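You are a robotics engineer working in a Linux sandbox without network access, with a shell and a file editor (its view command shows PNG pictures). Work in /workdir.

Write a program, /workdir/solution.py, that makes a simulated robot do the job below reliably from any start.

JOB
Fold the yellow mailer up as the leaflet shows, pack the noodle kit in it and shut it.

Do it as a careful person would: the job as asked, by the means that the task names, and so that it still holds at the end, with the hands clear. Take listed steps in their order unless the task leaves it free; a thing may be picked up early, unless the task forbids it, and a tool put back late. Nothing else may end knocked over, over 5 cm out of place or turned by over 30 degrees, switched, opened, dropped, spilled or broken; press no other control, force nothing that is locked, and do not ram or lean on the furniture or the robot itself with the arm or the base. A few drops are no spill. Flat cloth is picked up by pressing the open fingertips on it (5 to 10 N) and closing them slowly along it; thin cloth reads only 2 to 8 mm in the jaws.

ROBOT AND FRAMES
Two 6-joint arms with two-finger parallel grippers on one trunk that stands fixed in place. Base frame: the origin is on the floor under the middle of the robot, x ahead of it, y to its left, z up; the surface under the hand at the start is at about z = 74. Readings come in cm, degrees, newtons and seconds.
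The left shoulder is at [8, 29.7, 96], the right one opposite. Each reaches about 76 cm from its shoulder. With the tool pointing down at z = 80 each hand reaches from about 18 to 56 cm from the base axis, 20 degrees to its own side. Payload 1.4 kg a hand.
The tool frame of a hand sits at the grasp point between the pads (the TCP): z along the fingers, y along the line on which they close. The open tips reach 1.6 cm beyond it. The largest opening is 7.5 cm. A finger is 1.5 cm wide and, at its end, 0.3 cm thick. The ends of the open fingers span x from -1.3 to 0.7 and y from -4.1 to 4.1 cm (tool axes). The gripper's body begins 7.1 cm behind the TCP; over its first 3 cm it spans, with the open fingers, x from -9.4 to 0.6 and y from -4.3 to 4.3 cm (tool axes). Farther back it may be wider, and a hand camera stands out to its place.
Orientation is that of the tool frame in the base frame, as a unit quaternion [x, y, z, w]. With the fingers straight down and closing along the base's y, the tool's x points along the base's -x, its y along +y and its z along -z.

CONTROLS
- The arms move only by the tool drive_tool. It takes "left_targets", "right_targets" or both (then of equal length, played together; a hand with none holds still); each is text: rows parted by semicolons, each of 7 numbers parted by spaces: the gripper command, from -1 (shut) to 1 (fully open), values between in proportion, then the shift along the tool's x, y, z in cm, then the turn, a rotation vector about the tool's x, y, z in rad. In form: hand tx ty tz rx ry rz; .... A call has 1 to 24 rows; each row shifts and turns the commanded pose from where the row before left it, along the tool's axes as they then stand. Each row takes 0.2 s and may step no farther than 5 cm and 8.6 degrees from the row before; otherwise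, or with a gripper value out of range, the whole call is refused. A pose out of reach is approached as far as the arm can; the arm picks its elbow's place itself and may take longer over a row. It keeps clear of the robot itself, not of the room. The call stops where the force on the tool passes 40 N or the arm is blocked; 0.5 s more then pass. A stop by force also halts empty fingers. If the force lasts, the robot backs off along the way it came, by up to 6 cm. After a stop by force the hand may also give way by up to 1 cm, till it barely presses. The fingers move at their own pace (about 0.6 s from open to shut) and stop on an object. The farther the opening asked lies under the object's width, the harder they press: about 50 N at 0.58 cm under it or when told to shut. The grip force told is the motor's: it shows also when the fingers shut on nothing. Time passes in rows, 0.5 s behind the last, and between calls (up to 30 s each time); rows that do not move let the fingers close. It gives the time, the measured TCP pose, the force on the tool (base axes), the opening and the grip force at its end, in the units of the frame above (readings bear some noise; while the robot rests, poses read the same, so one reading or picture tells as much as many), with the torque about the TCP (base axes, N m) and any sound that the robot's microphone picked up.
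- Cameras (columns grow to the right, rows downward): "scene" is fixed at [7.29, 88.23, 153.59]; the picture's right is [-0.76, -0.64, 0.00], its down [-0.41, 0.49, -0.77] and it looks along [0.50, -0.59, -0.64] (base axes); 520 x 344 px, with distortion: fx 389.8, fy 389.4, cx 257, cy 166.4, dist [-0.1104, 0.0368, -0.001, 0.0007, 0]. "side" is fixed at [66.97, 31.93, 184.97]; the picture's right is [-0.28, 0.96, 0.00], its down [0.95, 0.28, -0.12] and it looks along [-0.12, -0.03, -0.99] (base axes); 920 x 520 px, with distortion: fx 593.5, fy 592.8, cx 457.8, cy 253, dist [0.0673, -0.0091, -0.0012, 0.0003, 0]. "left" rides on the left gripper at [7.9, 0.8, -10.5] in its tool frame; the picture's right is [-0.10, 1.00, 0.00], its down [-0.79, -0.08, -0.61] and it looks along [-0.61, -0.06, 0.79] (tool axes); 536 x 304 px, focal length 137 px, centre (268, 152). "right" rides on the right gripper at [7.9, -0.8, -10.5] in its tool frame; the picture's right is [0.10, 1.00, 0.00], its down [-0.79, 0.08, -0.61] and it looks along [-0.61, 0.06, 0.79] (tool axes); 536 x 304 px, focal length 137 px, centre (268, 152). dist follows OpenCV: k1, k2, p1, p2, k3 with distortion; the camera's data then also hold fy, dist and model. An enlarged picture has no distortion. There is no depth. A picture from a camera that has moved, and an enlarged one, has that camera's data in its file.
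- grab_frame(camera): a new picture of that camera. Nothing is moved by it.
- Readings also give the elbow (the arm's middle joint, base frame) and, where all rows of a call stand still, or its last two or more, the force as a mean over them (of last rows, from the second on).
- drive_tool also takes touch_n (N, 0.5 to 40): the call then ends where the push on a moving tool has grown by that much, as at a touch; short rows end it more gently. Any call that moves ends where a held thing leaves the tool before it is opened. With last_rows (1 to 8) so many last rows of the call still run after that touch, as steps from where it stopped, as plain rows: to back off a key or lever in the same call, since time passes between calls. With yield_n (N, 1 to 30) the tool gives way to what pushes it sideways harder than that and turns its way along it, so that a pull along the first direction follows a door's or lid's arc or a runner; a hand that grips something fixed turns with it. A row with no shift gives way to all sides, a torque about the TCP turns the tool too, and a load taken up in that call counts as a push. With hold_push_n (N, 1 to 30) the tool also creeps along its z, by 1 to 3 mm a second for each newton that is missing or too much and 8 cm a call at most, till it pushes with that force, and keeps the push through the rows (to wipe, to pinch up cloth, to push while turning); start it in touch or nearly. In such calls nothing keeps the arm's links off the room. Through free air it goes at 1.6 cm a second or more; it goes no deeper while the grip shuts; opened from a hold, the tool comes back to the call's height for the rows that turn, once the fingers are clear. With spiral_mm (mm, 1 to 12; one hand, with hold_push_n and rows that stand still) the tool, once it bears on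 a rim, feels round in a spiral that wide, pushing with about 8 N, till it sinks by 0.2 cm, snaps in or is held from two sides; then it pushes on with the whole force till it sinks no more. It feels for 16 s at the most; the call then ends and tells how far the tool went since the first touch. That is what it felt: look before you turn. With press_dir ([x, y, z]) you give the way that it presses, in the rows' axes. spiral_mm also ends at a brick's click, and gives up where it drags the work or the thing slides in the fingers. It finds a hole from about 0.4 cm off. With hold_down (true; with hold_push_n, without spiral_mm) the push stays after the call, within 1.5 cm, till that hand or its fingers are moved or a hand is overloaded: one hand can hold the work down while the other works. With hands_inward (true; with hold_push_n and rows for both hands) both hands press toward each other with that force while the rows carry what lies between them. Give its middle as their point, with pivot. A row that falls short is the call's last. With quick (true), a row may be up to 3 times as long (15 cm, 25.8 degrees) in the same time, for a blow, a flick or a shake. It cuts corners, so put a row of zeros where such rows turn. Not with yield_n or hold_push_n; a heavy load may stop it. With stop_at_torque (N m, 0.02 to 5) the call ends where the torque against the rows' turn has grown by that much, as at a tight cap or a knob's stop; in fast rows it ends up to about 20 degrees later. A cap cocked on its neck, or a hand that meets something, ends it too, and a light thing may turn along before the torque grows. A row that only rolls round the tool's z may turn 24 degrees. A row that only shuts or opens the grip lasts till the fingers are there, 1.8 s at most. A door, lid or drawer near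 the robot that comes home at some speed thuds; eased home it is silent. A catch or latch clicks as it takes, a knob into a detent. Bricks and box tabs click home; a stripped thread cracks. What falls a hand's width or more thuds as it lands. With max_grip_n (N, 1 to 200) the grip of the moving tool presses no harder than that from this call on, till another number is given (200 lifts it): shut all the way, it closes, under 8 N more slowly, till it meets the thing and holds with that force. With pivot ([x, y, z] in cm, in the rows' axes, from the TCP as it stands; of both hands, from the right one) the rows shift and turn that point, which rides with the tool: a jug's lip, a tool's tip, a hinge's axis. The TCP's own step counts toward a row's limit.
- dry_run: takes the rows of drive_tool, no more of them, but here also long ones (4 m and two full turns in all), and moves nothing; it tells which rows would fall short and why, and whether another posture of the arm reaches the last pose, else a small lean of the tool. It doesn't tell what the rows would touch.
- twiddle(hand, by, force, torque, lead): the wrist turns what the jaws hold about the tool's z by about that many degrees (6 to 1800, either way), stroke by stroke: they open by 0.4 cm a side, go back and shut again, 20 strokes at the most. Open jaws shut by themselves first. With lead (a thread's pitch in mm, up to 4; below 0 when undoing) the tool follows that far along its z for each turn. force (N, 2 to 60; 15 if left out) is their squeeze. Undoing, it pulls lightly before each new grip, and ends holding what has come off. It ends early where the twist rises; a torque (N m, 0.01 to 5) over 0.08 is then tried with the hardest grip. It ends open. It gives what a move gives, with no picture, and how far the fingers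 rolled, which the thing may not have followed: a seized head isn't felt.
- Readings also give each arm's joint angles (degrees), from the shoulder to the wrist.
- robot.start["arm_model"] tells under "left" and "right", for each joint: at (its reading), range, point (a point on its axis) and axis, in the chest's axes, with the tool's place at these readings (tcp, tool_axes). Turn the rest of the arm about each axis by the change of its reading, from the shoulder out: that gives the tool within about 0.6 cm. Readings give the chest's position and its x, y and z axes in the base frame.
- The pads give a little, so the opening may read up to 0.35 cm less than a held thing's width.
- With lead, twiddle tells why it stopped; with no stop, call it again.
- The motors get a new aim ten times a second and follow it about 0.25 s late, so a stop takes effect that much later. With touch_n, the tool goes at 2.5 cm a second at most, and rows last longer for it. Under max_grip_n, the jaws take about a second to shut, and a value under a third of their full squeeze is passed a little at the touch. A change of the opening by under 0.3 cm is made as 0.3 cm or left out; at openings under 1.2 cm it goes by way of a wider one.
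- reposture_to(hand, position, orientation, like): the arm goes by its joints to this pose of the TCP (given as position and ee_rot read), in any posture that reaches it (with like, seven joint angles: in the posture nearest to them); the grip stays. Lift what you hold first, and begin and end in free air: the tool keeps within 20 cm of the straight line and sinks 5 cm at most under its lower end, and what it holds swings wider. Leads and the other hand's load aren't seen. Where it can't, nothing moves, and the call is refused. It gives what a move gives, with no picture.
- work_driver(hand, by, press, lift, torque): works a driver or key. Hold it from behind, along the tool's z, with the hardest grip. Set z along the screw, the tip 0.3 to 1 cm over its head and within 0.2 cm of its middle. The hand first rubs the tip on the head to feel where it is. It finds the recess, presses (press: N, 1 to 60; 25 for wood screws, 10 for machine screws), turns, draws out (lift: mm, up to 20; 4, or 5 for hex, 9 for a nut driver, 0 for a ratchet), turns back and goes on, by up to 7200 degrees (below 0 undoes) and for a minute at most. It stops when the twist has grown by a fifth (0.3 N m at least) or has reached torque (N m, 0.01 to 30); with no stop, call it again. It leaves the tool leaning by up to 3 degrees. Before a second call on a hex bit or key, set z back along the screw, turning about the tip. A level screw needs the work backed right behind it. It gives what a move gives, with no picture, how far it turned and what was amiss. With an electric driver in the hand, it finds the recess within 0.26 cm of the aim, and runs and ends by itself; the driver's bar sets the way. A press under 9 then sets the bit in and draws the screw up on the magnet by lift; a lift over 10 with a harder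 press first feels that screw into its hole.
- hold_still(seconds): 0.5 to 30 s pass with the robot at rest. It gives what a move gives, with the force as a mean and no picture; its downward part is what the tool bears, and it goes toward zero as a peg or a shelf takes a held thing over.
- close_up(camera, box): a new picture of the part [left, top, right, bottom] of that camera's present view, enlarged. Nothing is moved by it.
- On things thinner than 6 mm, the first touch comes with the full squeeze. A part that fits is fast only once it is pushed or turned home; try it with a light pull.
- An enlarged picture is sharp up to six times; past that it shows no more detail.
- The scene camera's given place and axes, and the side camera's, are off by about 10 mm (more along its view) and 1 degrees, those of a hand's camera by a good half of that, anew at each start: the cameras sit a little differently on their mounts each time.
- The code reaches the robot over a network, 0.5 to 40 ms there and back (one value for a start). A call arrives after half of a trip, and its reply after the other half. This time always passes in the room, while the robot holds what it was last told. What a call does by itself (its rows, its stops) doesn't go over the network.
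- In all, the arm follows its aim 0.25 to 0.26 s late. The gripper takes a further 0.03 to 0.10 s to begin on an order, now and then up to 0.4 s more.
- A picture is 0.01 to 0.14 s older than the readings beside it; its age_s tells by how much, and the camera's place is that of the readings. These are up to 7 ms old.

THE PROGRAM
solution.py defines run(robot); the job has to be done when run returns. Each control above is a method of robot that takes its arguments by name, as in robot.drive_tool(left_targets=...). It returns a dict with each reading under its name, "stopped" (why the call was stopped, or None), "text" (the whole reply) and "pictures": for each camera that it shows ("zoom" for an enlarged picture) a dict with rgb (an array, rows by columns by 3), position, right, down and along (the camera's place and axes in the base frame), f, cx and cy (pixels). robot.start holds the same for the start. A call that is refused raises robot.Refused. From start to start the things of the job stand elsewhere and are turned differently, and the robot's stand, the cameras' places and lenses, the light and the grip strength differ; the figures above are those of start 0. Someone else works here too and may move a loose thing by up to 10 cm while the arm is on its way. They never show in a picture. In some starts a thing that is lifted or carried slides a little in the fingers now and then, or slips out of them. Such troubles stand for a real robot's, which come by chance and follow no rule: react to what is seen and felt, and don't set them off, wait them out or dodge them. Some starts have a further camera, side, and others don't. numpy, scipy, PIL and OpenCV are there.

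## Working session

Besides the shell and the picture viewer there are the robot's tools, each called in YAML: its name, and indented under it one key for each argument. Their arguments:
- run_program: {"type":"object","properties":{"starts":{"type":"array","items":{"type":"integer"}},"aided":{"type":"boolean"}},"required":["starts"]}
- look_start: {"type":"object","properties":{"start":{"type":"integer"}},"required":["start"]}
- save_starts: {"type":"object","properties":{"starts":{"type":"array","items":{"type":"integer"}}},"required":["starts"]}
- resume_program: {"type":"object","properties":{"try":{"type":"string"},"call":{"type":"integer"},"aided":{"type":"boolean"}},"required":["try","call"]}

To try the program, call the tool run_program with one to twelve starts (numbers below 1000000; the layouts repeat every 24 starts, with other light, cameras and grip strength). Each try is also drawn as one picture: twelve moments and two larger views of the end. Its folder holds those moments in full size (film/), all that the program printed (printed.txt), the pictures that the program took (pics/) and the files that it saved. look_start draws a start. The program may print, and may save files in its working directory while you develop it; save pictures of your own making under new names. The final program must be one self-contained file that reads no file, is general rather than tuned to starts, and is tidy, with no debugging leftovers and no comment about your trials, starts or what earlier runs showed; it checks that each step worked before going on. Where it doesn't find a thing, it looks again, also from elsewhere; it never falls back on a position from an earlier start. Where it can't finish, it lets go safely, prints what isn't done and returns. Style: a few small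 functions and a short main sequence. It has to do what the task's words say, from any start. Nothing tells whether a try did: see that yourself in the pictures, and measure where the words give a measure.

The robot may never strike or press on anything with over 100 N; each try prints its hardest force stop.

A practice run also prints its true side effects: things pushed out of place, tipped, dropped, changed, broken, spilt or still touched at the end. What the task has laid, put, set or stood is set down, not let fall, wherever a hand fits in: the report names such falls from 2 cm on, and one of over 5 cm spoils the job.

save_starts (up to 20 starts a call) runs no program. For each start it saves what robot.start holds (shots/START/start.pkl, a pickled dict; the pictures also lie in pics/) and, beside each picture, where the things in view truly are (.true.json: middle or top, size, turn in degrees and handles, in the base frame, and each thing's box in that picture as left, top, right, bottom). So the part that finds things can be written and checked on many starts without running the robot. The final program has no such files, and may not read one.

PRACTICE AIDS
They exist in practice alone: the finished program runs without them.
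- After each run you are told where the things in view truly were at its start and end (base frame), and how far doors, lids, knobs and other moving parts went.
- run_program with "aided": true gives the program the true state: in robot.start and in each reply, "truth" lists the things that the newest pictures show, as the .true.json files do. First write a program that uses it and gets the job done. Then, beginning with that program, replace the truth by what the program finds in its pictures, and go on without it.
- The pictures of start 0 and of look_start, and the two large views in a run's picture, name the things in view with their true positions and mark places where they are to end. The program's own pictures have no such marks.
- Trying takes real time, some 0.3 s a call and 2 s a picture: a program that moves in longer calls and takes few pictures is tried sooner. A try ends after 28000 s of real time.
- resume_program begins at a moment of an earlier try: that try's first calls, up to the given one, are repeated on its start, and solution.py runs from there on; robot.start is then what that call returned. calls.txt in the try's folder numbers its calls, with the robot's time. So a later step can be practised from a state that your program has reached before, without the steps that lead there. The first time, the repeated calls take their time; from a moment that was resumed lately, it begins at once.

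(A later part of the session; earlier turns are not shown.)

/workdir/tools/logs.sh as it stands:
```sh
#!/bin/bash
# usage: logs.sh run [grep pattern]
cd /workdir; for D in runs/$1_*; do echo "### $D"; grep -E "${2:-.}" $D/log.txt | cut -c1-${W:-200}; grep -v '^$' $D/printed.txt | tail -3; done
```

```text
truly, at the end (base frame, cm): yellow mailer middle [41.9, 1.0, 74.1], turned 7.0 degrees; noodle kit middle [66.7, -24.7, 75.9], turned -175.0 degrees; yellow mailer inside top [41.9, 1.4, 74.2], turned 7.0 degrees; yellow mailer right lid wing middle [51.5, 21.9, 74.1], turned to 0.2 degrees (shut 90.0, open 0.0); yellow mailer lid middle [39.5, 20.1, 74.1], turned to 0.0 degrees (shut 90.0, open 0.0); yellow mailer tuck flap middle [38.3, 29.3, 74.1], turned to -0.0 degrees (shut 90.0, open 0.0); yellow mailer back wall middle [40.7, 10.6, 74.1], turned to -0.0 degrees (shut 90.0, open 0.0); yellow mailer right back ear middle [53.9, 12.1, 74.1], turned to 0.3 degrees (shut 90.0, open 0.0); yellow mailer front wall middle [43.2, -8.6, 74.1], turned to -0.0 degrees (shut 90.0, open 0.0); yellow mailer left lid wing middle [27.4, 18.8, 74.1], turned to 0.2 degrees (shut 90.0, open 0.0); yellow mailer left front ear middle [30.0, -10.2, 74.1], turned to -0.0 degrees (shut 90.0, open 0.0); yellow mailer right front ear middle [56.3, -6.8, 74.1], turned to 0.0 degrees (shut 90.0, open 0.0); yellow mailer left back ear middle [27.5, 8.8, 74.1], turned to 0.2 degrees (shut 90.0, open 0.0); yellow mailer right outer wall middle [55.5, 2.7, 74.1], turned to -0.0 degrees (shut 90.0, open 0.0); yellow mailer right wall top middle [58.8, 3.1, 74.1], turned to -0.0 degrees (shut 90.0, open 0.0); yellow mailer right inner wall middle [62.1, 3.6, 74.1], turned to 0.0 degrees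 (shut 90.0, open 0.0)
truly, parts that move: yellow mailer left back ear turns from 90 (shut) to 0 (open) degrees: 0 at the start, 0 to 0.2 on the way, 0.2 at the end; yellow mailer left lid wing turns from 90 (shut) to 0 (open) degrees: 0 at the start, 0 to 0.2 on the way, 0.2 at the end; yellow mailer left outer wall turns from 90 (shut) to 0 (open) degrees: -0 at the start, -0.1 to 0.1 on the way, -0 at the end; yellow mailer left wall top turns from 90 (shut) to 0 (open) degrees: -0 at the start, -0.2 to -0 on the way, -0.2 at the end; yellow mailer left inner wall turns from 90 (shut) to 0 (open) degrees: -0 at the start, -0 to -0 on the way, -0 at the end; yellow mailer back wall turns from 90 (shut) to 0 (open) degrees: -0 at the start, -0 to 0.4 on the way, -0 at the end; yellow mailer lid turns from 90 (shut) to 0 (open) degrees: 0 at the start, 0 to 0.1 on the way, 0 at the end; yellow mailer left front ear turns from 90 (shut) to 0 (open) degrees: -0 at the start, -0.2 to 0.1 on the way, -0 at the end
The job is not finished; not folded: back, front.

start 27: the program ran to its end; ended at 1188 s after 640 calls; force stops 0; side effects: none; picture: runs/146_start27/film.png
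truly, at the start (base frame, cm): yellow mailer middle [38.8, 31.9, 74.1], turned -113.0 degrees; noodle kit middle [38.3, 3.0, 75.9], turned -150.0 degrees; yellow mailer inside top [39.2, 31.8, 74.2], turned -113.0 degrees; yellow mailer front wall middle [29.9, 35.6, 74.1], turned to 0.0 degrees (shut 90.0, open 0.0); yellow mailer left front ear middle [35.1, 47.9, 74.1], turned to -0.0 degrees (shut 90.0, open 0.0); yellow mailer right front ear middle [24.8, 23.3, 74.1], turned to -0.0 degrees (shut 90.0, open 0.0); yellow mailer left outer wall middle [44.1, 44.5, 74.1], turned to 0.0 degrees (shut 90.0, open 0.0); yellow mailer left wall top middle [45.4, 47.6, 74.1], turned to 0.0 degrees (shut 90.0, open 0.0); yellow mailer right outer wall middle [33.5, 19.3, 74.1], turned to 0.0 degrees (shut 90.0, open 0.0); yellow mailer back wall middle [47.7, 28.2, 74.1], turned to -0.0 degrees (shut 90.0, open 0.0); yellow mailer left inner wall middle [46.6, 50.6, 74.1], turned to 0.0 degrees (shut 90.0, open 0.0); yellow mailer right wall top middle [32.2, 16.2, 74.1], turned to 0.0 degrees (shut 90.0, open 0.0); yellow mailer left back ear middle [52.7, 40.5, 74.1], turned to 0.0 degrees (shut 90.0, open 0.0); yellow mailer right inner wall middle [30.9, 13.2, 74.1], turned to 0.0 degrees (shut 90.0, open 0.0); yellow mailer right back ear middle [42.4, 15.9, 74.1], turned to 0.0 degrees (shut 90.0, open 0.0); yellow mailer lid middle [56.6, 24.5, 74.1], turned to 0.0 degrees (shut 90.0, open 0.0)
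truly, at the end (base frame, cm): yellow mailer middle [43.5, -0.2, 74.1], turned -92.0 degrees; noodle kit middle [42.9, -0.7, 76.1], turned -90.0 degrees; yellow mailer inside top [43.9, -0.2, 74.2], turned -92.0 degrees; yellow mailer left wall top middle [43.8, 10.2, 80.3], turned to 87.7 degrees (shut 90.0, open 0.0); yellow mailer right wall top middle [43.2, -10.5, 80.3], turned to 87.7 degrees (shut 90.0, open 0.0); yellow mailer left outer wall middle [43.8, 10.4, 77.2], turned to 89.6 degrees (shut 90.0, open 0.0); yellow mailer left lid wing middle [43.7, 9.6, 77.7], turned to 89.1 degrees (shut 90.0, open 0.0); yellow mailer left inner wall middle [43.8, 9.9, 77.3], turned to 91.6 degrees (shut 90.0, open 0.0); yellow mailer right outer wall middle [43.2, -10.8, 77.2], turned to 89.6 degrees (shut 90.0, open 0.0); yellow mailer right lid wing middle [43.1, -9.9, 77.7], turned to 89.1 degrees (shut 90.0, open 0.0); yellow mailer right inner wall middle [43.2, -10.2, 77.3], turned to 91.7 degrees (shut 90.0, open 0.0); yellow mailer lid middle [43.6, -0.2, 80.1], turned to 91.5 degrees (shut 90.0, open 0.0); yellow mailer tuck flap middle [37.1, 0.0, 77.1], turned to 88.1 degrees (shut 90.0, open 0.0); yellow mailer front wall middle [36.9, 0.0, 77.2], turned to 89.4 degrees (shut 90.0, open 0.0)
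truly, parts that move: yellow mailer front wall turns from 90 (shut) to 0 (open) degrees: 0 at the start, -0.1 to 139.5 on the way, 89.4 at the end; yellow mailer left front ear turns from 90 (shut) to 0 (open) degrees: -0 at the start, -3.8 to 151 on the way, 89.6 at the end; yellow mailer right front ear turns from 90 (shut) to 0 (open) degrees: -0 at the start, -3.8 to 152.5 on the way, 89.6 at the end; yellow mailer left outer wall turns from 90 (shut) to 0 (open) degrees: 0 at the start, 0 to 90.4 on the way, 89.6 at the end; yellow mailer left wall top turns from 90 (shut) to 0 (open) degrees: 0 at the start, -0.1 to 103.6 on the way, 87.7 at the end; yellow mailer right outer wall turns from 90 (shut) to 0 (open) degrees: 0 at the start, 0 to 90.4 on the way, 89.6 at the end; yellow mailer back wall turns from 90 (shut) to 0 (open) degrees: -0 at the start, -0 to 149.6 on the way, 91.2 at the end; yellow mailer left inner wall turns from 90 (shut) to 0 (open) degrees: 0 at the start, 0 to 107.7 on the way, 91.6 at the end
The noodle kit is packed and the mailer is shut.

start 28: the program ran to its end; ended at 1188 s after 645 calls; force stops 0; side effects: none; picture: runs/146_start28/film.png
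truly, at the start (base frame, cm): yellow mailer middle [47.4, 7.8, 74.1], turned 137.0 degrees; noodle kit middle [34.3, -27.0, 75.9], turned 46.0 degrees; yellow mailer inside top [47.1, 7.5, 74.2], turned 137.0 degrees; yellow mailer tuck flap middle [28.1, -13.3, 74.1], turned to -0.0 degrees (shut 90.0, open 0.0); yellow mailer lid middle [34.4, -6.4, 74.1], turned to 0.0 degrees (shut 90.0, open 0.0); yellow mailer left lid wing middle [43.1, -14.8, 74.1], turned to 0.0 degrees (shut 90.0, open 0.0); yellow mailer right lid wing middle [25.3, 1.6, 74.1], turned to 0.0 degrees (shut 90.0, open 0.0); yellow mailer back wall middle [40.8, 0.6, 74.1], turned to -0.0 degrees (shut 90.0, open 0.0); yellow mailer left back ear middle [50.7, -8.3, 74.1], turned to 0.0 degrees (shut 90.0, open 0.0); yellow mailer right back ear middle [31.1, 9.7, 74.1], turned to 0.0 degrees (shut 90.0, open 0.0); yellow mailer left outer wall middle [57.5, -1.5, 74.1], turned to 0.0 degrees (shut 90.0, open 0.0); yellow mailer right front ear middle [44.1, 23.8, 74.1], turned to -0.0 degrees (shut 90.0, open 0.0); yellow mailer right inner wall middle [32.4, 21.5, 74.1], turned to 0.0 degrees (shut 90.0, open 0.0); yellow mailer left wall top middle [59.9, -3.8, 74.1], turned to 0.0 degrees (shut 90.0, open 0.0); yellow mailer right outer wall middle [37.3, 17.0, 74.1], turned to 0.0 degrees (shut 90.0, open 0.0); yellow mailer right wall top middle [34.9, 19.3, 74.1], turned to 0.0 degrees (shut 90.0, open 0.0)
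truly, at the end (base frame, cm): noodle kit middle [42.5, -0.5, 76.1], turned 91.0 degrees; yellow mailer left wall top middle [43.3, 10.4, 80.3], turned to 88.0 degrees (shut 90.0, open 0.0); yellow mailer right wall top middle [43.2, -10.4, 80.3], turned to 88.2 degrees (shut 90.0, open 0.0); yellow mailer left outer wall middle [43.3, 10.6, 77.2], turned to 89.6 degrees (shut 90.0, open 0.0); yellow mailer left lid wing middle [43.2, 9.8, 77.7], turned to 89.9 degrees (shut 90.0, open 0.0); yellow mailer right outer wall middle [43.2, -10.6, 77.2], turned to 89.6 degrees (shut 90.0, open 0.0); yellow mailer right lid wing middle [43.1, -9.8, 77.7], turned to 89.1 degrees (shut 90.0, open 0.0); yellow mailer right inner wall middle [43.2, -10.1, 77.3], turned to 91.1 degrees (shut 90.0, open 0.0); yellow mailer lid middle [43.3, 0.0, 80.1], turned to 91.5 degrees (shut 90.0, open 0.0); yellow mailer back wall middle [49.8, 0.0, 77.2], turned to 90.3 degrees (shut 90.0, open 0.0); yellow mailer tuck flap middle [36.8, 0.0, 77.1], turned to 88.1 degrees (shut 90.0, open 0.0); yellow mailer front wall middle [36.6, 0.0, 77.2], turned to 89.4 degrees (shut 90.0, open 0.0); leaflet middle [73.3, 54.2, 87.3], turned -90.0 degrees
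truly, parts that move: yellow mailer tuck flap turns from 90 (shut) to 0 (open) degrees: -0 at the start, -4.5 to 124.8 on the way, 88.1 at the end; yellow mailer lid turns from 90 (shut) to 0 (open) degrees: 0 at the start, -9.2 to 91.5 on the way, 91.5 at the end; yellow mailer left lid wing turns from 90 (shut) to 0 (open) degrees: 0 at the start, -16.7 to 151.8 on the way, 89.9 at the end; yellow mailer right lid wing turns from 90 (shut) to 0 (open) degrees: 0 at the start, -17.2 to 153.3 on the way, 89.1 at the end; yellow mailer back wall turns from 90 (shut) to 0 (open) degrees: -0 at the start, -0 to 149.5 on the way, 90.3 at the end; yellow mailer left back ear turns from 90 (shut) to 0 (open) degrees: 0 at the start, -27.7 to 157.4 on the way, 89.6 at the end; yellow mailer right back ear turns from 90 (shut) to 0 (open) degrees: 0 at the start, -27.7 to 151.9 on the way, 89.6 at the end; yellow mailer left outer wall turns from 90 (shut) to 0 (open) degrees: 0 at the start, 0 to 90.5 on the way, 89.6 at the end
The noodle kit is packed and the mailer is shut.

start 30: the program ran to its end; ended at 1363 s after 791 calls; force stops 2, the hardest at 43 N; side effects: none; picture: runs/146_start30/film.png
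truly, at the start (base frame, cm): yellow mailer middle [43.7, 12.8, 74.1], turned -121.0 degrees; noodle kit middle [40.1, -17.8, 75.9], turned 86.0 degrees; yellow mailer inside top [44.1, 12.6, 74.2], turned -121.0 degrees; yellow mailer front wall middle [35.5, 17.9, 74.1], turned to 0.0 degrees (shut 90.0, open 0.0); yellow mailer right front ear middle [28.7, 6.4, 74.1], turned to -0.0 degrees (shut 90.0, open 0.0); yellow mailer right outer wall middle [36.6, 1.1, 74.1], turned to 0.0 degrees (shut 90.0, open 0.0); yellow mailer left front ear middle [42.5, 29.2, 74.1], turned to -0.0 degrees (shut 90.0, open 0.0); yellow mailer right wall top middle [34.9, -1.7, 74.1], turned to 0.0 degrees (shut 90.0, open 0.0); yellow mailer right inner wall middle [33.2, -4.5, 74.1], turned to 0.0 degrees (shut 90.0, open 0.0); yellow mailer left outer wall middle [50.8, 24.6, 74.1], turned to 0.0 degrees (shut 90.0, open 0.0); yellow mailer back wall middle [52.0, 7.8, 74.1], turned to -0.0 degrees (shut 90.0, open 0.0); yellow mailer left wall top middle [52.6, 27.4, 74.1], turned to 0.0 degrees (shut 90.0, open 0.0); yellow mailer right back ear middle [45.0, -3.5, 74.1], turned to 0.0 degrees (shut 90.0, open 0.0); yellow mailer left inner wall middle [54.3, 30.2, 74.1], turned to 0.0 degrees (shut 90.0, open 0.0); yellow mailer left back ear middle [58.8, 19.3, 74.1], turned to 0.0 degrees (shut 90.0, open 0.0); yellow mailer lid middle [60.2, 2.9, 74.1], turned to 0.0 degrees (shut 90.0, open 0.0)
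truly, at the end (base frame, cm): yellow mailer middle [43.7, -0.1, 74.1], turned -91.0 degrees; noodle kit middle [43.5, -0.4, 76.1], turned 89.0 degrees; yellow mailer left wall top middle [44.0, 10.3, 80.3], turned to 91.2 degrees (shut 90.0, open 0.0); yellow mailer right wall top middle [43.5, -10.5, 80.3], turned to 87.6 degrees (shut 90.0, open 0.0); yellow mailer left outer wall middle [44.0, 10.5, 77.2], turned to 89.6 degrees (shut 90.0, open 0.0); yellow mailer left lid wing middle [43.9, 9.7, 77.7], turned to 89.3 degrees (shut 90.0, open 0.0); yellow mailer left inner wall middle [44.0, 10.0, 77.2], turned to 88.1 degrees (shut 90.0, open 0.0); yellow mailer right outer wall middle [43.5, -10.7, 77.2], turned to 89.6 degrees (shut 90.0, open 0.0); yellow mailer right lid wing middle [43.4, -9.9, 77.7], turned to 89.1 degrees (shut 90.0, open 0.0); yellow mailer right inner wall middle [43.5, -10.2, 77.3], turned to 91.8 degrees (shut 90.0, open 0.0); yellow mailer lid middle [43.8, -0.1, 80.1], turned to 91.5 degrees (shut 90.0, open 0.0); yellow mailer front wall middle [37.1, 0.1, 77.2], turned to 89.4 degrees (shut 90.0, open 0.0); yellow mailer tuck flap middle [37.4, 0.1, 77.1], turned to 88.1 degrees (shut 90.0, open 0.0); leaflet middle [76.2, 51.9, 87.3], turned -90.0 degrees
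truly, parts that move: yellow mailer front wall turns from 90 (shut) to 0 (open) degrees: 0 at the start, 0 to 144.8 on the way, 89.4 at the end; yellow mailer right front ear turns from 90 (shut) to 0 (open) degrees: -0 at the start, -13.9 to 157.7 on the way, 89.6 at the end; yellow mailer right outer wall turns from 90 (shut) to 0 (open) degrees: 0 at the start, 0 to 90.9 on the way, 89.6 at the end; yellow mailer left front ear turns from 90 (shut) to 0 (open) degrees: -0 at the start, -13.9 to 150.7 on the way, 89.6 at the end; yellow mailer right wall top turns from 90 (shut) to 0 (open) degrees: 0 at the start, 0 to 103.2 on the way, 87.6 at the end; yellow mailer right inner wall turns from 90 (shut) to 0 (open) degrees: 0 at the start, 0 to 111.8 on the way, 91.8 at the end; yellow mailer left outer wall turns from 90 (shut) to 0 (open) degrees: 0 at the start, 0 to 91.2 on the way, 89.6 at the end; yellow mailer back wall turns from 90 (shut) to 0 (open) degrees: -0 at the start, -0 to 148.7 on the way, 90.3 at the end
The noodle kit is packed and the mailer is shut.

start 32: the program ran to its end; ended at 1571 s after 925 calls; force stops 0; side effects: none; picture: runs/146_start32/film.png
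truly, at the start (base frame, cm): yellow mailer middle [46.5, 18.0, 74.1], turned -129.0 degrees; noodle kit middle [46.7, -17.4, 75.9], turned 162.0 degrees; yellow mailer inside top [46.8, 17.7, 74.2], turned -129.0 degrees; yellow mailer right front ear middle [30.6, 13.8, 74.1], turned to -0.0 degrees (shut 90.0, open 0.0); yellow mailer front wall middle [39.0, 24.1, 74.1], turned to 0.0 degrees (shut 90.0, open 0.0); yellow mailer right outer wall middle [37.8, 7.4, 74.1], turned to 0.0 degrees (shut 90.0, open 0.0); yellow mailer right wall top middle [35.7, 4.8, 74.1], turned to 0.0 degrees (shut 90.0, open 0.0); yellow mailer right inner wall middle [33.6, 2.3, 74.1], turned to 0.0 degrees (shut 90.0, open 0.0); yellow mailer right back ear middle [45.4, 1.6, 74.1], turned to 0.0 degrees (shut 90.0, open 0.0); yellow mailer left front ear middle [47.5, 34.3, 74.1], turned to -0.0 degrees (shut 90.0, open 0.0); yellow mailer back wall middle [54.0, 11.8, 74.1], turned to -0.0 degrees (shut 90.0, open 0.0); yellow mailer left outer wall middle [55.2, 28.5, 74.1], turned to 0.0 degrees (shut 90.0, open 0.0); yellow mailer left wall top middle [57.3, 31.1, 74.1], turned to 0.0 degrees (shut 90.0, open 0.0); yellow mailer right lid wing middle [53.9, -3.8, 74.1], turned to 0.0 degrees (shut 90.0, open 0.0); yellow mailer left back ear middle [62.3, 22.2, 74.1], turned to 0.0 degrees (shut 90.0, open 0.0); yellow mailer left inner wall middle [59.4, 33.7, 74.1], turned to 0.0 degrees (shut 90.0, open 0.0)
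truly, at the end (base frame, cm): yellow mailer middle [43.5, 0.1, 74.1], turned -92.0 degrees; noodle kit middle [42.6, 0.5, 76.1], turned -92.0 degrees; yellow mailer inside top [43.9, 0.1, 74.2], turned -92.0 degrees; yellow mailer left wall top middle [43.8, 10.4, 80.3], turned to 87.5 degrees (shut 90.0, open 0.0); yellow mailer right wall top middle [43.2, -10.3, 80.3], turned to 87.5 degrees (shut 90.0, open 0.0); yellow mailer left outer wall middle [43.8, 10.7, 77.2], turned to 89.6 degrees (shut 90.0, open 0.0); yellow mailer left lid wing middle [43.7, 9.9, 77.7], turned to 89.1 degrees (shut 90.0, open 0.0); yellow mailer left inner wall middle [43.8, 10.1, 77.3], turned to 91.9 degrees (shut 90.0, open 0.0); yellow mailer right outer wall middle [43.2, -10.5, 77.2], turned to 89.6 degrees (shut 90.0, open 0.0); yellow mailer right lid wing middle [43.2, -9.7, 77.7], turned to 89.7 degrees (shut 90.0, open 0.0); yellow mailer right inner wall middle [43.2, -10.0, 77.3], turned to 91.8 degrees (shut 90.0, open 0.0); yellow mailer lid middle [43.6, 0.1, 80.1], turned to 91.5 degrees (shut 90.0, open 0.0); yellow mailer back wall middle [50.1, -0.1, 77.2], turned to 90.3 degrees (shut 90.0, open 0.0); yellow mailer tuck flap middle [37.1, 0.2, 77.1], turned to 88.1 degrees (shut 90.0, open 0.0); yellow mailer front wall middle [36.9, 0.2, 77.2], turned to 89.4 degrees (shut 90.0, open 0.0)
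truly, parts that move: yellow mailer right front ear turns from 90 (shut) to 0 (open) degrees: -0 at the start, -22.2 to 150.9 on the way, 89.6 at the end; yellow mailer front wall turns from 90 (shut) to 0 (open) degrees: 0 at the start, 0 to 147.2 on the way, 89.4 at the end; yellow mailer right outer wall turns from 90 (shut) to 0 (open) degrees: 0 at the start, 0 to 91 on the way, 89.6 at the end; yellow mailer right wall top turns from 90 (shut) to 0 (open) degrees: 0 at the start, -0.5 to 103 on the way, 87.5 at the end; yellow mailer right inner wall turns from 90 (shut) to 0 (open) degrees: 0 at the start, -0.5 to 110.4 on the way, 91.8 at the end; yellow mailer right back ear turns from 90 (shut) to 0 (open) degrees: 0 at the start, -22.9 to 161.4 on the way, 89.6 at the end; yellow mailer left front ear turns from 90 (shut) to 0 (open) degrees: -0 at the start, -22.2 to 162 on the way, 89.6 at the end; yellow mailer back wall turns from 90 (shut) to 0 (open) degrees: -0 at the start, -0.1 to 147.4 on the way, 90.3 at the end
The noodle kit is packed and the mailer is shut.

start 33: the program ran to its end; ended at 1208 s after 751 calls; force stops 0; side effects: none; picture: runs/146_start33/film.png
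truly, at the start (base frame, cm): yellow mailer middle [35.9, 21.6, 74.1], turned -93.0 degrees; noodle kit middle [43.6, -23.1, 75.9], turned 57.0 degrees; yellow mailer inside top [36.3, 21.6, 74.2], turned -93.0 degrees; yellow mailer right inner wall middle [35.0, 1.3, 74.1], turned to 0.0 degrees (shut 90.0, open 0.0); yellow mailer right wall top middle [35.2, 4.6, 74.1], turned to 0.0 degrees (shut 90.0, open 0.0); yellow mailer right front ear middle [25.8, 8.7, 74.1], turned to -0.0 degrees (shut 90.0, open 0.0); yellow mailer right outer wall middle [35.3, 7.9, 74.1], turned to 0.0 degrees (shut 90.0, open 0.0); yellow mailer front wall middle [26.3, 22.0, 74.1], turned to 0.0 degrees (shut 90.0, open 0.0); yellow mailer back wall middle [45.6, 21.2, 74.1], turned to -0.0 degrees (shut 90.0, open 0.0); yellow mailer left outer wall middle [36.5, 35.3, 74.1], turned to 0.0 degrees (shut 90.0, open 0.0); yellow mailer left front ear middle [27.0, 35.3, 74.1], turned to -0.0 degrees (shut 90.0, open 0.0); yellow mailer right back ear middle [44.9, 7.9, 74.1], turned to 0.0 degrees (shut 90.0, open 0.0); yellow mailer left wall top middle [36.7, 38.6, 74.1], turned to 0.0 degrees (shut 90.0, open 0.0); yellow mailer left back ear middle [46.0, 34.5, 74.1], turned to 0.0 degrees (shut 90.0, open 0.0); yellow mailer left inner wall middle [36.8, 41.9, 74.1], turned to 0.0 degrees (shut 90.0, open 0.0); yellow mailer lid middle [55.2, 20.7, 74.1], turned to 0.0 degrees (shut 90.0, open 0.0)
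truly, at the end (base frame, cm): yellow mailer middle [41.7, 0.1, 74.1], turned -89.0 degrees; noodle kit middle [66.4, -25.1, 75.9], turned 6.0 degrees; yellow mailer left lid wing middle [48.7, 12.3, 87.0], turned to -4.4 degrees (shut 90.0, open 0.0); yellow mailer right lid wing middle [49.0, -11.9, 87.0], turned to -5.5 degrees (shut 90.0, open 0.0); yellow mailer right wall top middle [41.9, -10.3, 80.4], turned to 74.0 degrees (shut 90.0, open 0.0); yellow mailer left wall top middle [41.6, 10.5, 80.3], turned to 87.9 degrees (shut 90.0, open 0.0); yellow mailer right outer wall middle [41.9, -10.5, 77.2], turned to 89.6 degrees (shut 90.0, open 0.0); yellow mailer left outer wall middle [41.6, 10.7, 77.2], turned to 89.6 degrees (shut 90.0, open 0.0); yellow mailer right inner wall middle [41.8, -9.8, 77.4], turned to 102.3 degrees (shut 90.0, open 0.0); yellow mailer left inner wall middle [41.6, 10.2, 77.3], turned to 91.4 degrees (shut 90.0, open 0.0); yellow mailer tuck flap middle [48.9, 0.2, 96.1], turned to -0.0 degrees (shut 90.0, open 0.0); yellow mailer lid middle [48.6, 0.2, 86.8], turned to -1.1 degrees (shut 90.0, open 0.0); yellow mailer back wall middle [48.4, 0.2, 77.2], turned to 89.3 degrees (shut 90.0, open 0.0); yellow mailer front wall middle [35.1, 0.0, 77.2], turned to 89.9 degrees (shut 90.0, open 0.0); leaflet middle [71.2, 52.9, 87.3], turned -79.0 degrees
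truly, parts that move: yellow mailer right inner wall turns from 90 (shut) to 0 (open) degrees: 0 at the start, -0.1 to 117.9 on the way, 102.3 at the end; yellow mailer right wall top turns from 90 (shut) to 0 (open) degrees: 0 at the start, -0.3 to 103.6 on the way, 74 at the end; yellow mailer right front ear turns from 90 (shut) to 0 (open) degrees: -0 at the start, -8.6 to 156.9 on the way, 89.6 at the end; yellow mailer right outer wall turns from 90 (shut) to 0 (open) degrees: 0 at the start, 0 to 90.5 on the way, 89.6 at the end; yellow mailer front wall turns from 90 (shut) to 0 (open) degrees: 0 at the start, 0 to 142.2 on the way, 89.9 at the end; yellow mailer back wall turns from 90 (shut) to 0 (open) degrees: -0 at the start, -0 to 146.9 on the way, 89.3 at the end; yellow mailer left outer wall turns from 90 (shut) to 0 (open) degrees: 0 at the start, 0 to 91.3 on the way, 89.6 at the end; yellow mailer left front ear turns from 90 (shut) to 0 (open) degrees: -0 at the start, -8.6 to 151.3 on the way, 89.6 at the end
The job is not finished; the right side is not locked.

start 34: the program ran to its end; ended at 1155 s after 640 calls; force stops 0; side effects: none; picture: runs/146_start34/film.png
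truly, at the start (base frame, cm): yellow mailer middle [37.1, 2.7, 74.1], turned -106.0 degrees; noodle kit middle [67.0, -23.2, 75.9], turned 130.0 degrees; yellow mailer inside top [37.5, 2.6, 74.2], turned -106.0 degrees; yellow mailer front wall middle [27.8, 5.3, 74.1], turned to 0.0 degrees (shut 90.0, open 0.0); yellow mailer left front ear middle [31.5, 18.1, 74.1], turned to -0.0 degrees (shut 90.0, open 0.0); yellow mailer left outer wall middle [40.8, 15.9, 74.1], turned to 0.0 degrees (shut 90.0, open 0.0); yellow mailer left wall top middle [41.7, 19.1, 74.1], turned to 0.0 degrees (shut 90.0, open 0.0); yellow mailer left inner wall middle [42.6, 22.3, 74.1], turned to 0.0 degrees (shut 90.0, open 0.0); yellow mailer back wall middle [46.4, 0.1, 74.1], turned to -0.0 degrees (shut 90.0, open 0.0); yellow mailer left back ear middle [49.9, 12.9, 74.1], turned to 0.0 degrees (shut 90.0, open 0.0); yellow mailer right inner wall middle [31.6, -16.9, 74.1], turned to 0.0 degrees (shut 90.0, open 0.0); yellow mailer right front ear middle [24.3, -7.5, 74.1], turned to -0.0 degrees (shut 90.0, open 0.0); yellow mailer right wall top middle [32.5, -13.7, 74.1], turned to 0.0 degrees (shut 90.0, open 0.0); yellow mailer right outer wall middle [33.4, -10.5, 74.1], turned to 0.0 degrees (shut 90.0, open 0.0); yellow mailer right back ear middle [42.7, -12.7, 74.1], turned to 0.0 degrees (shut 90.0, open 0.0); yellow mailer lid middle [55.6, -2.5, 74.1], turned to 0.0 degrees (shut 90.0, open 0.0)
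truly, at the end (base frame, cm): yellow mailer middle [43.6, 0.3, 74.1], turned -91.0 degrees; noodle kit middle [43.2, 0.6, 76.1], turned -91.0 degrees; yellow mailer left wall top middle [43.7, 10.6, 80.3], turned to 87.9 degrees (shut 90.0, open 0.0); yellow mailer right wall top middle [43.4, -10.1, 80.3], turned to 88.1 degrees (shut 90.0, open 0.0); yellow mailer left outer wall middle [43.7, 10.9, 77.2], turned to 89.6 degrees (shut 90.0, open 0.0); yellow mailer right outer wall middle [43.4, -10.3, 77.2], turned to 89.6 degrees (shut 90.0, open 0.0); yellow mailer left lid wing middle [43.6, 10.0, 77.7], turned to 89.5 degrees (shut 90.0, open 0.0); yellow mailer right lid wing middle [43.3, -9.5, 77.7], turned to 90.8 degrees (shut 90.0, open 0.0); yellow mailer left inner wall middle [43.7, 10.3, 77.3], turned to 91.4 degrees (shut 90.0, open 0.0); yellow mailer right inner wall middle [43.4, -9.8, 77.3], turned to 91.3 degrees (shut 90.0, open 0.0); yellow mailer lid middle [43.6, 0.3, 80.1], turned to 91.4 degrees (shut 90.0, open 0.0); yellow mailer tuck flap middle [37.2, 0.3, 77.1], turned to 88.1 degrees (shut 90.0, open 0.0); yellow mailer front wall middle [36.9, 0.4, 77.2], turned to 89.4 degrees (shut 90.0, open 0.0); leaflet middle [78.0, 49.6, 87.3], turned -91.0 degrees
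truly, parts that move: yellow mailer front wall turns from 90 (shut) to 0 (open) degrees: 0 at the start, 0 to 142.9 on the way, 89.4 at the end; yellow mailer left front ear turns from 90 (shut) to 0 (open) degrees: -0 at the start, -10 to 152.6 on the way, 89.6 at the end; yellow mailer left outer wall turns from 90 (shut) to 0 (open) degrees: 0 at the start, 0 to 90.4 on the way, 89.6 at the end; yellow mailer left wall top turns from 90 (shut) to 0 (open) degrees: 0 at the start, 0 to 103.4 on the way, 87.9 at the end; yellow mailer left inner wall turns from 90 (shut) to 0 (open) degrees: 0 at the start, 0 to 110.6 on the way, 91.4 at the end; yellow mailer back wall turns from 90 (shut) to 0 (open) degrees: -0 at the start, -0 to 145.1 on the way, 91.2 at the end; yellow mailer left back ear turns from 90 (shut) to 0 (open) degrees: 0 at the start, -14.5 to 152.6 on the way, 89.6 at the end; yellow mailer right inner wall turns from 90 (shut) to 0 (open) degrees: 0 at the start, 0 to 110.1 on the way, 91.3 at the end
The noodle kit is packed and the mailer is shut.
```

```bash
cd /workdir; W=170 tools/logs.sh 146 'trouble|TROUBLE|Traceback|CAUGHT|!#.*(leant|force|thud|blocked)'; for s in 14 16 18 25 27 28 30 31 32 33 34; do echo -n "$s: "; grep '==' runs/146_start$s/log.txt | sed 's/.*@\([0-9]*\).*/\1/' | awk '{printf "%d ", $1-p; p=$1} END {print ""}'; done
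```

```text
### runs/146_start14
  !#272  the right forearm leant on something, up to 4 N
The noodle kit is packed and the mailer is shut.
### runs/146_start16
#452 CAUGHT: LBea=115 LFea=110 Lli=6 Lri=93  | l(-10.3 -1.6 4.6) lag(-1.1 -1.8 -1.5) F(-3 1 8) w4.61 | r(5.1 -6.8 2.7) lag(-1.4 -0.5 -0.5) F(5 -0 18) w0.16
  trouble in the left side is not locked a hand got caught
The noodle kit is packed and the mailer is shut.
### runs/146_start18
  trouble, kit goes back: the noodle kit has slipped
The noodle kit is packed and the mailer is shut.
### runs/146_start25
The noodle kit is packed and the mailer is shut.
### runs/146_start26
  trouble in not folded: back, front the edge of the blank could not be lifted
  trouble in not folded: back, front the edge of the blank could not be lifted
  trouble in not folded: back, front the edge of the blank could not be lifted
  trouble in not folded: back, front the edge of the blank could not be lifted
TROUBLE not folded: back, front
The job is not finished; not folded: back, front.
### runs/146_start27
  !#240  the right forearm leant on something, up to 5 N
The noodle kit is packed and the mailer is shut.
### runs/146_start28
  trouble in not folded: back, front a place on the table is out of reach
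  trouble in not folded: back, front a place on the table is out of reach
The noodle kit is packed and the mailer is shut.
### runs/146_start30
  !#237  the right forearm leant on something, up to 5 N
  !#435 stopped in row 3 (left hand): the force on the tool passed its limit at 43 N (the readings are from after the stop); the commanded pose is now the measured one
  trouble in the left side is not locked a hand met something: stopped in row 3 (left hand): the force on the tool passed its limit at 43 N (the readings are from after t
  !#526 stopped in row 3 (right hand): the force on the tool passed its limit at 41 N (the readings are from after the stop); the commanded pose is now the measured one
  trouble in the right side is not locked a hand met something: stopped in row 3 (right hand): the force on the tool passed its limit at 41 N (the readings are from after
The noodle kit is packed and the mailer is shut.
### runs/146_start31
  trouble in not folded: back, front the edge of the blank could not be lifted
TROUBLE not folded: left wing
The job is not finished; not folded: left wing.
### runs/146_start32
#635 CAUGHT: M(42.3 4.2 -81 0) RBea=120 RFea=120 Rri=2  | l(-4.7 -6.7 3.3) lag(2.0 -0.6 -1.1) F(-9 1 19) w0.21 | r(12.3 -2.7 4.6) lag(-0.1 -1.6 -1.5) F(24 -7 26) w4.55
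  trouble in the right side is not locked a hand got caught
#664 CAUGHT: M(42.2 0.7 -87 1) RFea=97  | l(-5.0 -6.8 3.3) lag(-0.5 -0.4 -1.1) F(-4 -1 18) w0.16 | r(11.6 -2.5 5.3) lag(-1.1 -0.4 1.9) F(7 1 -6) w3.64
  trouble in the right side is not locked a hand got caught
#695 CAUGHT: M(42.3 1.4 -86 1) RBea=107 RFea=107  | l(-4.9 -6.8 3.4) lag(0.1 -0.5 -1.2) F(-5 -1 17) w0.18 | r(12.1 -2.8 4.7) lag(-1.3 -0.5 1.8) F(12 0 -2) w4.76
  trouble in the right side is not locked a hand got caught
  trouble, kit goes back: the noodle kit has slipped
The noodle kit is packed and the mailer is shut.
### runs/146_start33
#415 CAUGHT: Lli=18  | l(-9.5 -1.9 4.7) lag(-2.1 -1.2 -2.0) F(-10 -5 28) w3.03 | r(4.9 -6.9 2.9) lag(-1.0 -0.4 -0.7) F(6 4 17) w0.17
  trouble in the left side is not locked a hand got caught
TROUBLE the right side is not locked
The job is not finished; the right side is not locked.
### runs/146_start34
The noodle kit is packed and the mailer is shut.
14: 58 16 166 37 29 42 42 24 24 53 56 36 11 16 16 12 44 
16: 58 43 124 36 29 42 42 24 24 85 266 36 11 16 16 12 44 
18: 58 16 140 37 26 43 42 24 24 53 50 79 11 16 16 12 46 
25: 58 16 75 36 28 43 42 24 24 51 48 36 11 16 16 12 44 
27: 58 21 131 35 28 42 42 24 24 49 51 36 11 16 16 12 44 
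28: 57 20 128 38 31 43 42 24 24 51 52 36 11 16 16 12 44 
30: 57 20 128 37 29 43 42 24 24 91 161 36 11 16 16 12 44 
31: 59 16 190 36 29 43 42 24 24 53 49 36 11 16 
32: 57 16 128 35 28 43 42 24 24 208 147 73 11 17 16 12 44 
33: 58 20 109 36 27 43 42 24 24 88 
34: 57 36 112 37 28 43 42 24 24 51 51 36 11 16 16 12 44 
```

```bash
cd /workdir && sed -n '/== aside/,$p' runs/146_start26/log.txt | cut -c1-170 | head -50; sed -n '/== right wing/,$p' runs/146_start31/log.txt | cut -c1-170
```

```text
== aside @74 t=174
#79 LOOK 1.01 (45.9 30.7 26) err(-0.2 0.1 -0.3)
drag to [41.  1.] 26
touch 0.23 0.71
#93 dragged: M(43.7 18.2 24 0)  | l(0.0 2.8 0.2) lag(-1.2 -0.8 -0.4) F(2 2 12) | r(-8.2 -15.4 0.4) lag(-0.4 -1.7 -1.1) F(-3 2 7)
#99 LOOK 0.98 (43.5 18.3 24) err(-0.2 0.1 -0.1)
drag to [41.  1.] 24
touch 0.27 0.23
#111 dragged: M(41.2 2.3 24 0)  | l(3.3 8.3 0.3) lag(-0.9 -2.5 -0.5) F(4 6 13) | r(-5.0 -10.4 0.2) lag(-0.7 -0.4 -0.6) F(-2 0 6)
#116 LOOK 0.93 (41.0 2.4 23) err(-0.2 0.1 -0.7)
drag to [41.  1.] -1
touch 0.32 0.08
#128 dragged: M(42.1 0.6 9 0)  | l(2.6 9.8 0.3) lag(3.1 -1.5 -0.5) F(-6 1 10) | r(-4.9 -8.9 0.1) lag(-1.4 -0.3 -0.5) F(1 -1 7)
#133 LOOK 0.94 (41.7 0.7 9) err(-0.4 0.1 0.1)
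drag to [41.  1.] -1
touch 0.33 0.06
#145 dragged: M(42.2 0.7 8 0)  | l(0.7 10.4 0.3) lag(3.0 -0.2 -0.4) F(-5 1 10) | r(-3.4 -9.1 0.1) lag(-2.5 -0.6 -0.5) F(4 -0 8)
#150 LOOK 0.94 (41.8 0.8 8) err(-0.4 0.1 -0.3)
touch left 0.32
#168 pried 45 3 2.5 table -0.12:  | r(2.5 -4.7 13.7) lag(0.1 0.1 -0.3) F(-2 -2 -1) w0.04
#179 pried 60 8 2.8 table -0.08:  | r(2.5 -4.4 13.6) lag(0.1 0.1 -0.2) F(-2 -1 -0) w0.04
#190 pried 75 5 2.2 table -0.11:  | r(2.5 -4.9 13.7) lag(0.2 0.0 -0.3) F(-1 -0 -0) w0.04
#202 pried 45 3 2.5 table -0.19: M(42.1 0.6 7 0)  | r(2.7 -4.7 13.6) lag(0.1 0.1 -0.3) F(-1 -1 -1) w0.04
  trouble in not folded: back, front the edge of the blank could not be lifted
#211 LOOK 0.95 (41.8 0.7 7) err(-0.3 -0.0 0.4)
#214 LOOK 0.94 (41.8 0.7 7) err(-0.3 -0.0 0.3)
touch left 0.35
#233 pried 60 8 2.8 table -0.16:  | r(2.5 -4.4 13.8) lag(0.2 0.1 -0.4) F(-3 -1 0)
#245 pried 75 5 2.2 table -0.18:  | r(2.5 -4.8 13.7) lag(0.2 -0.1 -0.4) F(-1 -0 1)
#257 pried 45 3 2.5 table -0.16:  | r(2.7 -4.9 13.9) lag(0.0 0.2 -0.6) F(-2 -1 -1)
#269 pried 60 8 2.8 table -0.12:  | r(2.7 -4.6 14.0) lag(0.2 0.2 -0.6) F(0 -0 -1)
  trouble in not folded: back, front the edge of the blank could not be lifted
#278 LOOK 0.94 (41.7 0.9 7) err(-0.3 0.1 0.3)
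#281 LOOK 0.93 (41.7 0.8 7) err(-0.3 0.0 0.3)
touch left 0.37
#300 pried 75 5 2.2 table -0.21:  | r(2.6 -5.0 13.9) lag(0.1 0.0 -0.6) F(-2 -2 -0)
#313 pried 45 3 2.5 table -0.19:  | r(2.6 -4.7 14.0) lag(0.1 0.1 -0.7) F(-2 -2 0)
#326 pried 60 8 2.8 table -0.13:  | r(2.6 -4.4 14.0) lag(0.1 0.1 -0.6) F(-2 -2 0)
#339 pried 75 5 2.2 table -0.18:  | r(2.6 -5.0 14.0) lag(0.1 0.0 -0.7) F(-2 -1 -0)
  trouble in not folded: back, front the edge of the blank could not be lifted
#348 LOOK 0.97 (41.6 1.2 7) err(-0.3 0.1 0.4)
#351 LOOK 0.95 (41.6 1.1 7) err(-0.3 0.0 0.3)
touch left 0.34
#371 pried 45 3 2.5 table -0.15:  | r(2.5 -4.5 14.2) lag(0.2 0.0 -0.8) F(-3 -1 -1) w0.08
#384 pried 60 8 2.8 table -0.15:  | r(2.6 -4.3 14.2) lag(0.1 0.1 -0.8) F(-3 -2 -2) w0.08
#397 pried 75 5 2.2 table -0.11:  | r(2.4 -4.8 14.3) lag(0.3 -0.0 -0.9) F(-2 -2 -0) w0.08
#411 pried 45 3 2.5 table -0.17:  | r(2.5 -4.6 14.2) lag(0.2 0.1 -0.9) F(-2 -1 -0) w0.08
  trouble in not folded: back, front the edge of the blank could not be lifted
#420 LOOK 0.94 (41.6 1.0 7) err(-0.3 -0.0 0.2)
TROUBLE not folded: back, front
== right wing @628 t=1140
#634 LOOK 0.91 (42.7 -0.1 -89) err(0.2 -0.0 -0.0) LBea=85/90? LFea=84/90? Lri=92/88 RBea=97/90? RFea=83/90?
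#638 pressed: M(43.1 -1.0 -94 0) Lwi=27 Rwi=91 ba=91 li=7  | l(-8.0 4.8 13.7) lag(0.2 -0.2 -0.3) F(-2 1 2) w1.92
#644 LOOK 0.97 (43.2 -0.9 -94) err(0.1 0.0 -0.3) LFea=85/90? Lri=92/88 Lwi=43/42 RBea=97/90? RFea=83/90?
#650 LOOK 0.88 (43.4 -0.5 -91) err(0.2 -0.0 0.2) LBea=86/90? LFea=84/90? Lri=92/88 RBea=97/90? RFea=83/90?
#654 pressed: M(43.2 -0.6 -92 0) Lwi=36 li=1 tu=-2  | l(-6.6 5.6 13.8) lag(-0.1 0.2 -0.4) F(-2 -1 2) w1.98
#660 LOOK 0.96 (43.3 -0.4 -91) err(0.1 0.0 -0.3) LBea=86/90? LFea=84/90? Lri=92/88 RBea=97/90? RFea=83/90?
#666 LOOK 0.88 (43.4 -0.3 -90) err(0.2 -0.0 0.6) LBea=85/90? LFea=83/90? Lri=92/88 RBea=97/90? RFea=83/90?
#670 pressed: M(43.2 -0.3 -91 0)  | l(-6.4 5.6 13.9) lag(-0.1 0.2 -0.5) F(-2 -0 1) w2.13
#676 LOOK 0.94 (43.2 -0.2 -91) err(0.0 0.1 -0.2) LFea=84/90? RBea=97/90? RFea=83/90?
#682 LOOK 0.90 (43.3 -0.4 -90) err(0.2 -0.0 0.6) LFea=83/90? Lri=92/88 RBea=97/90? RFea=83/90?
#686 pressed:  | l(-6.5 5.6 13.9) lag(-0.0 0.2 -0.5) F(-2 0 3) w1.98
#692 LOOK 0.93 (43.2 -0.3 -92) err(0.0 0.1 -0.5) LFea=84/90? RBea=97/90? RFea=83/90?
TROUBLE not folded: left wing
```

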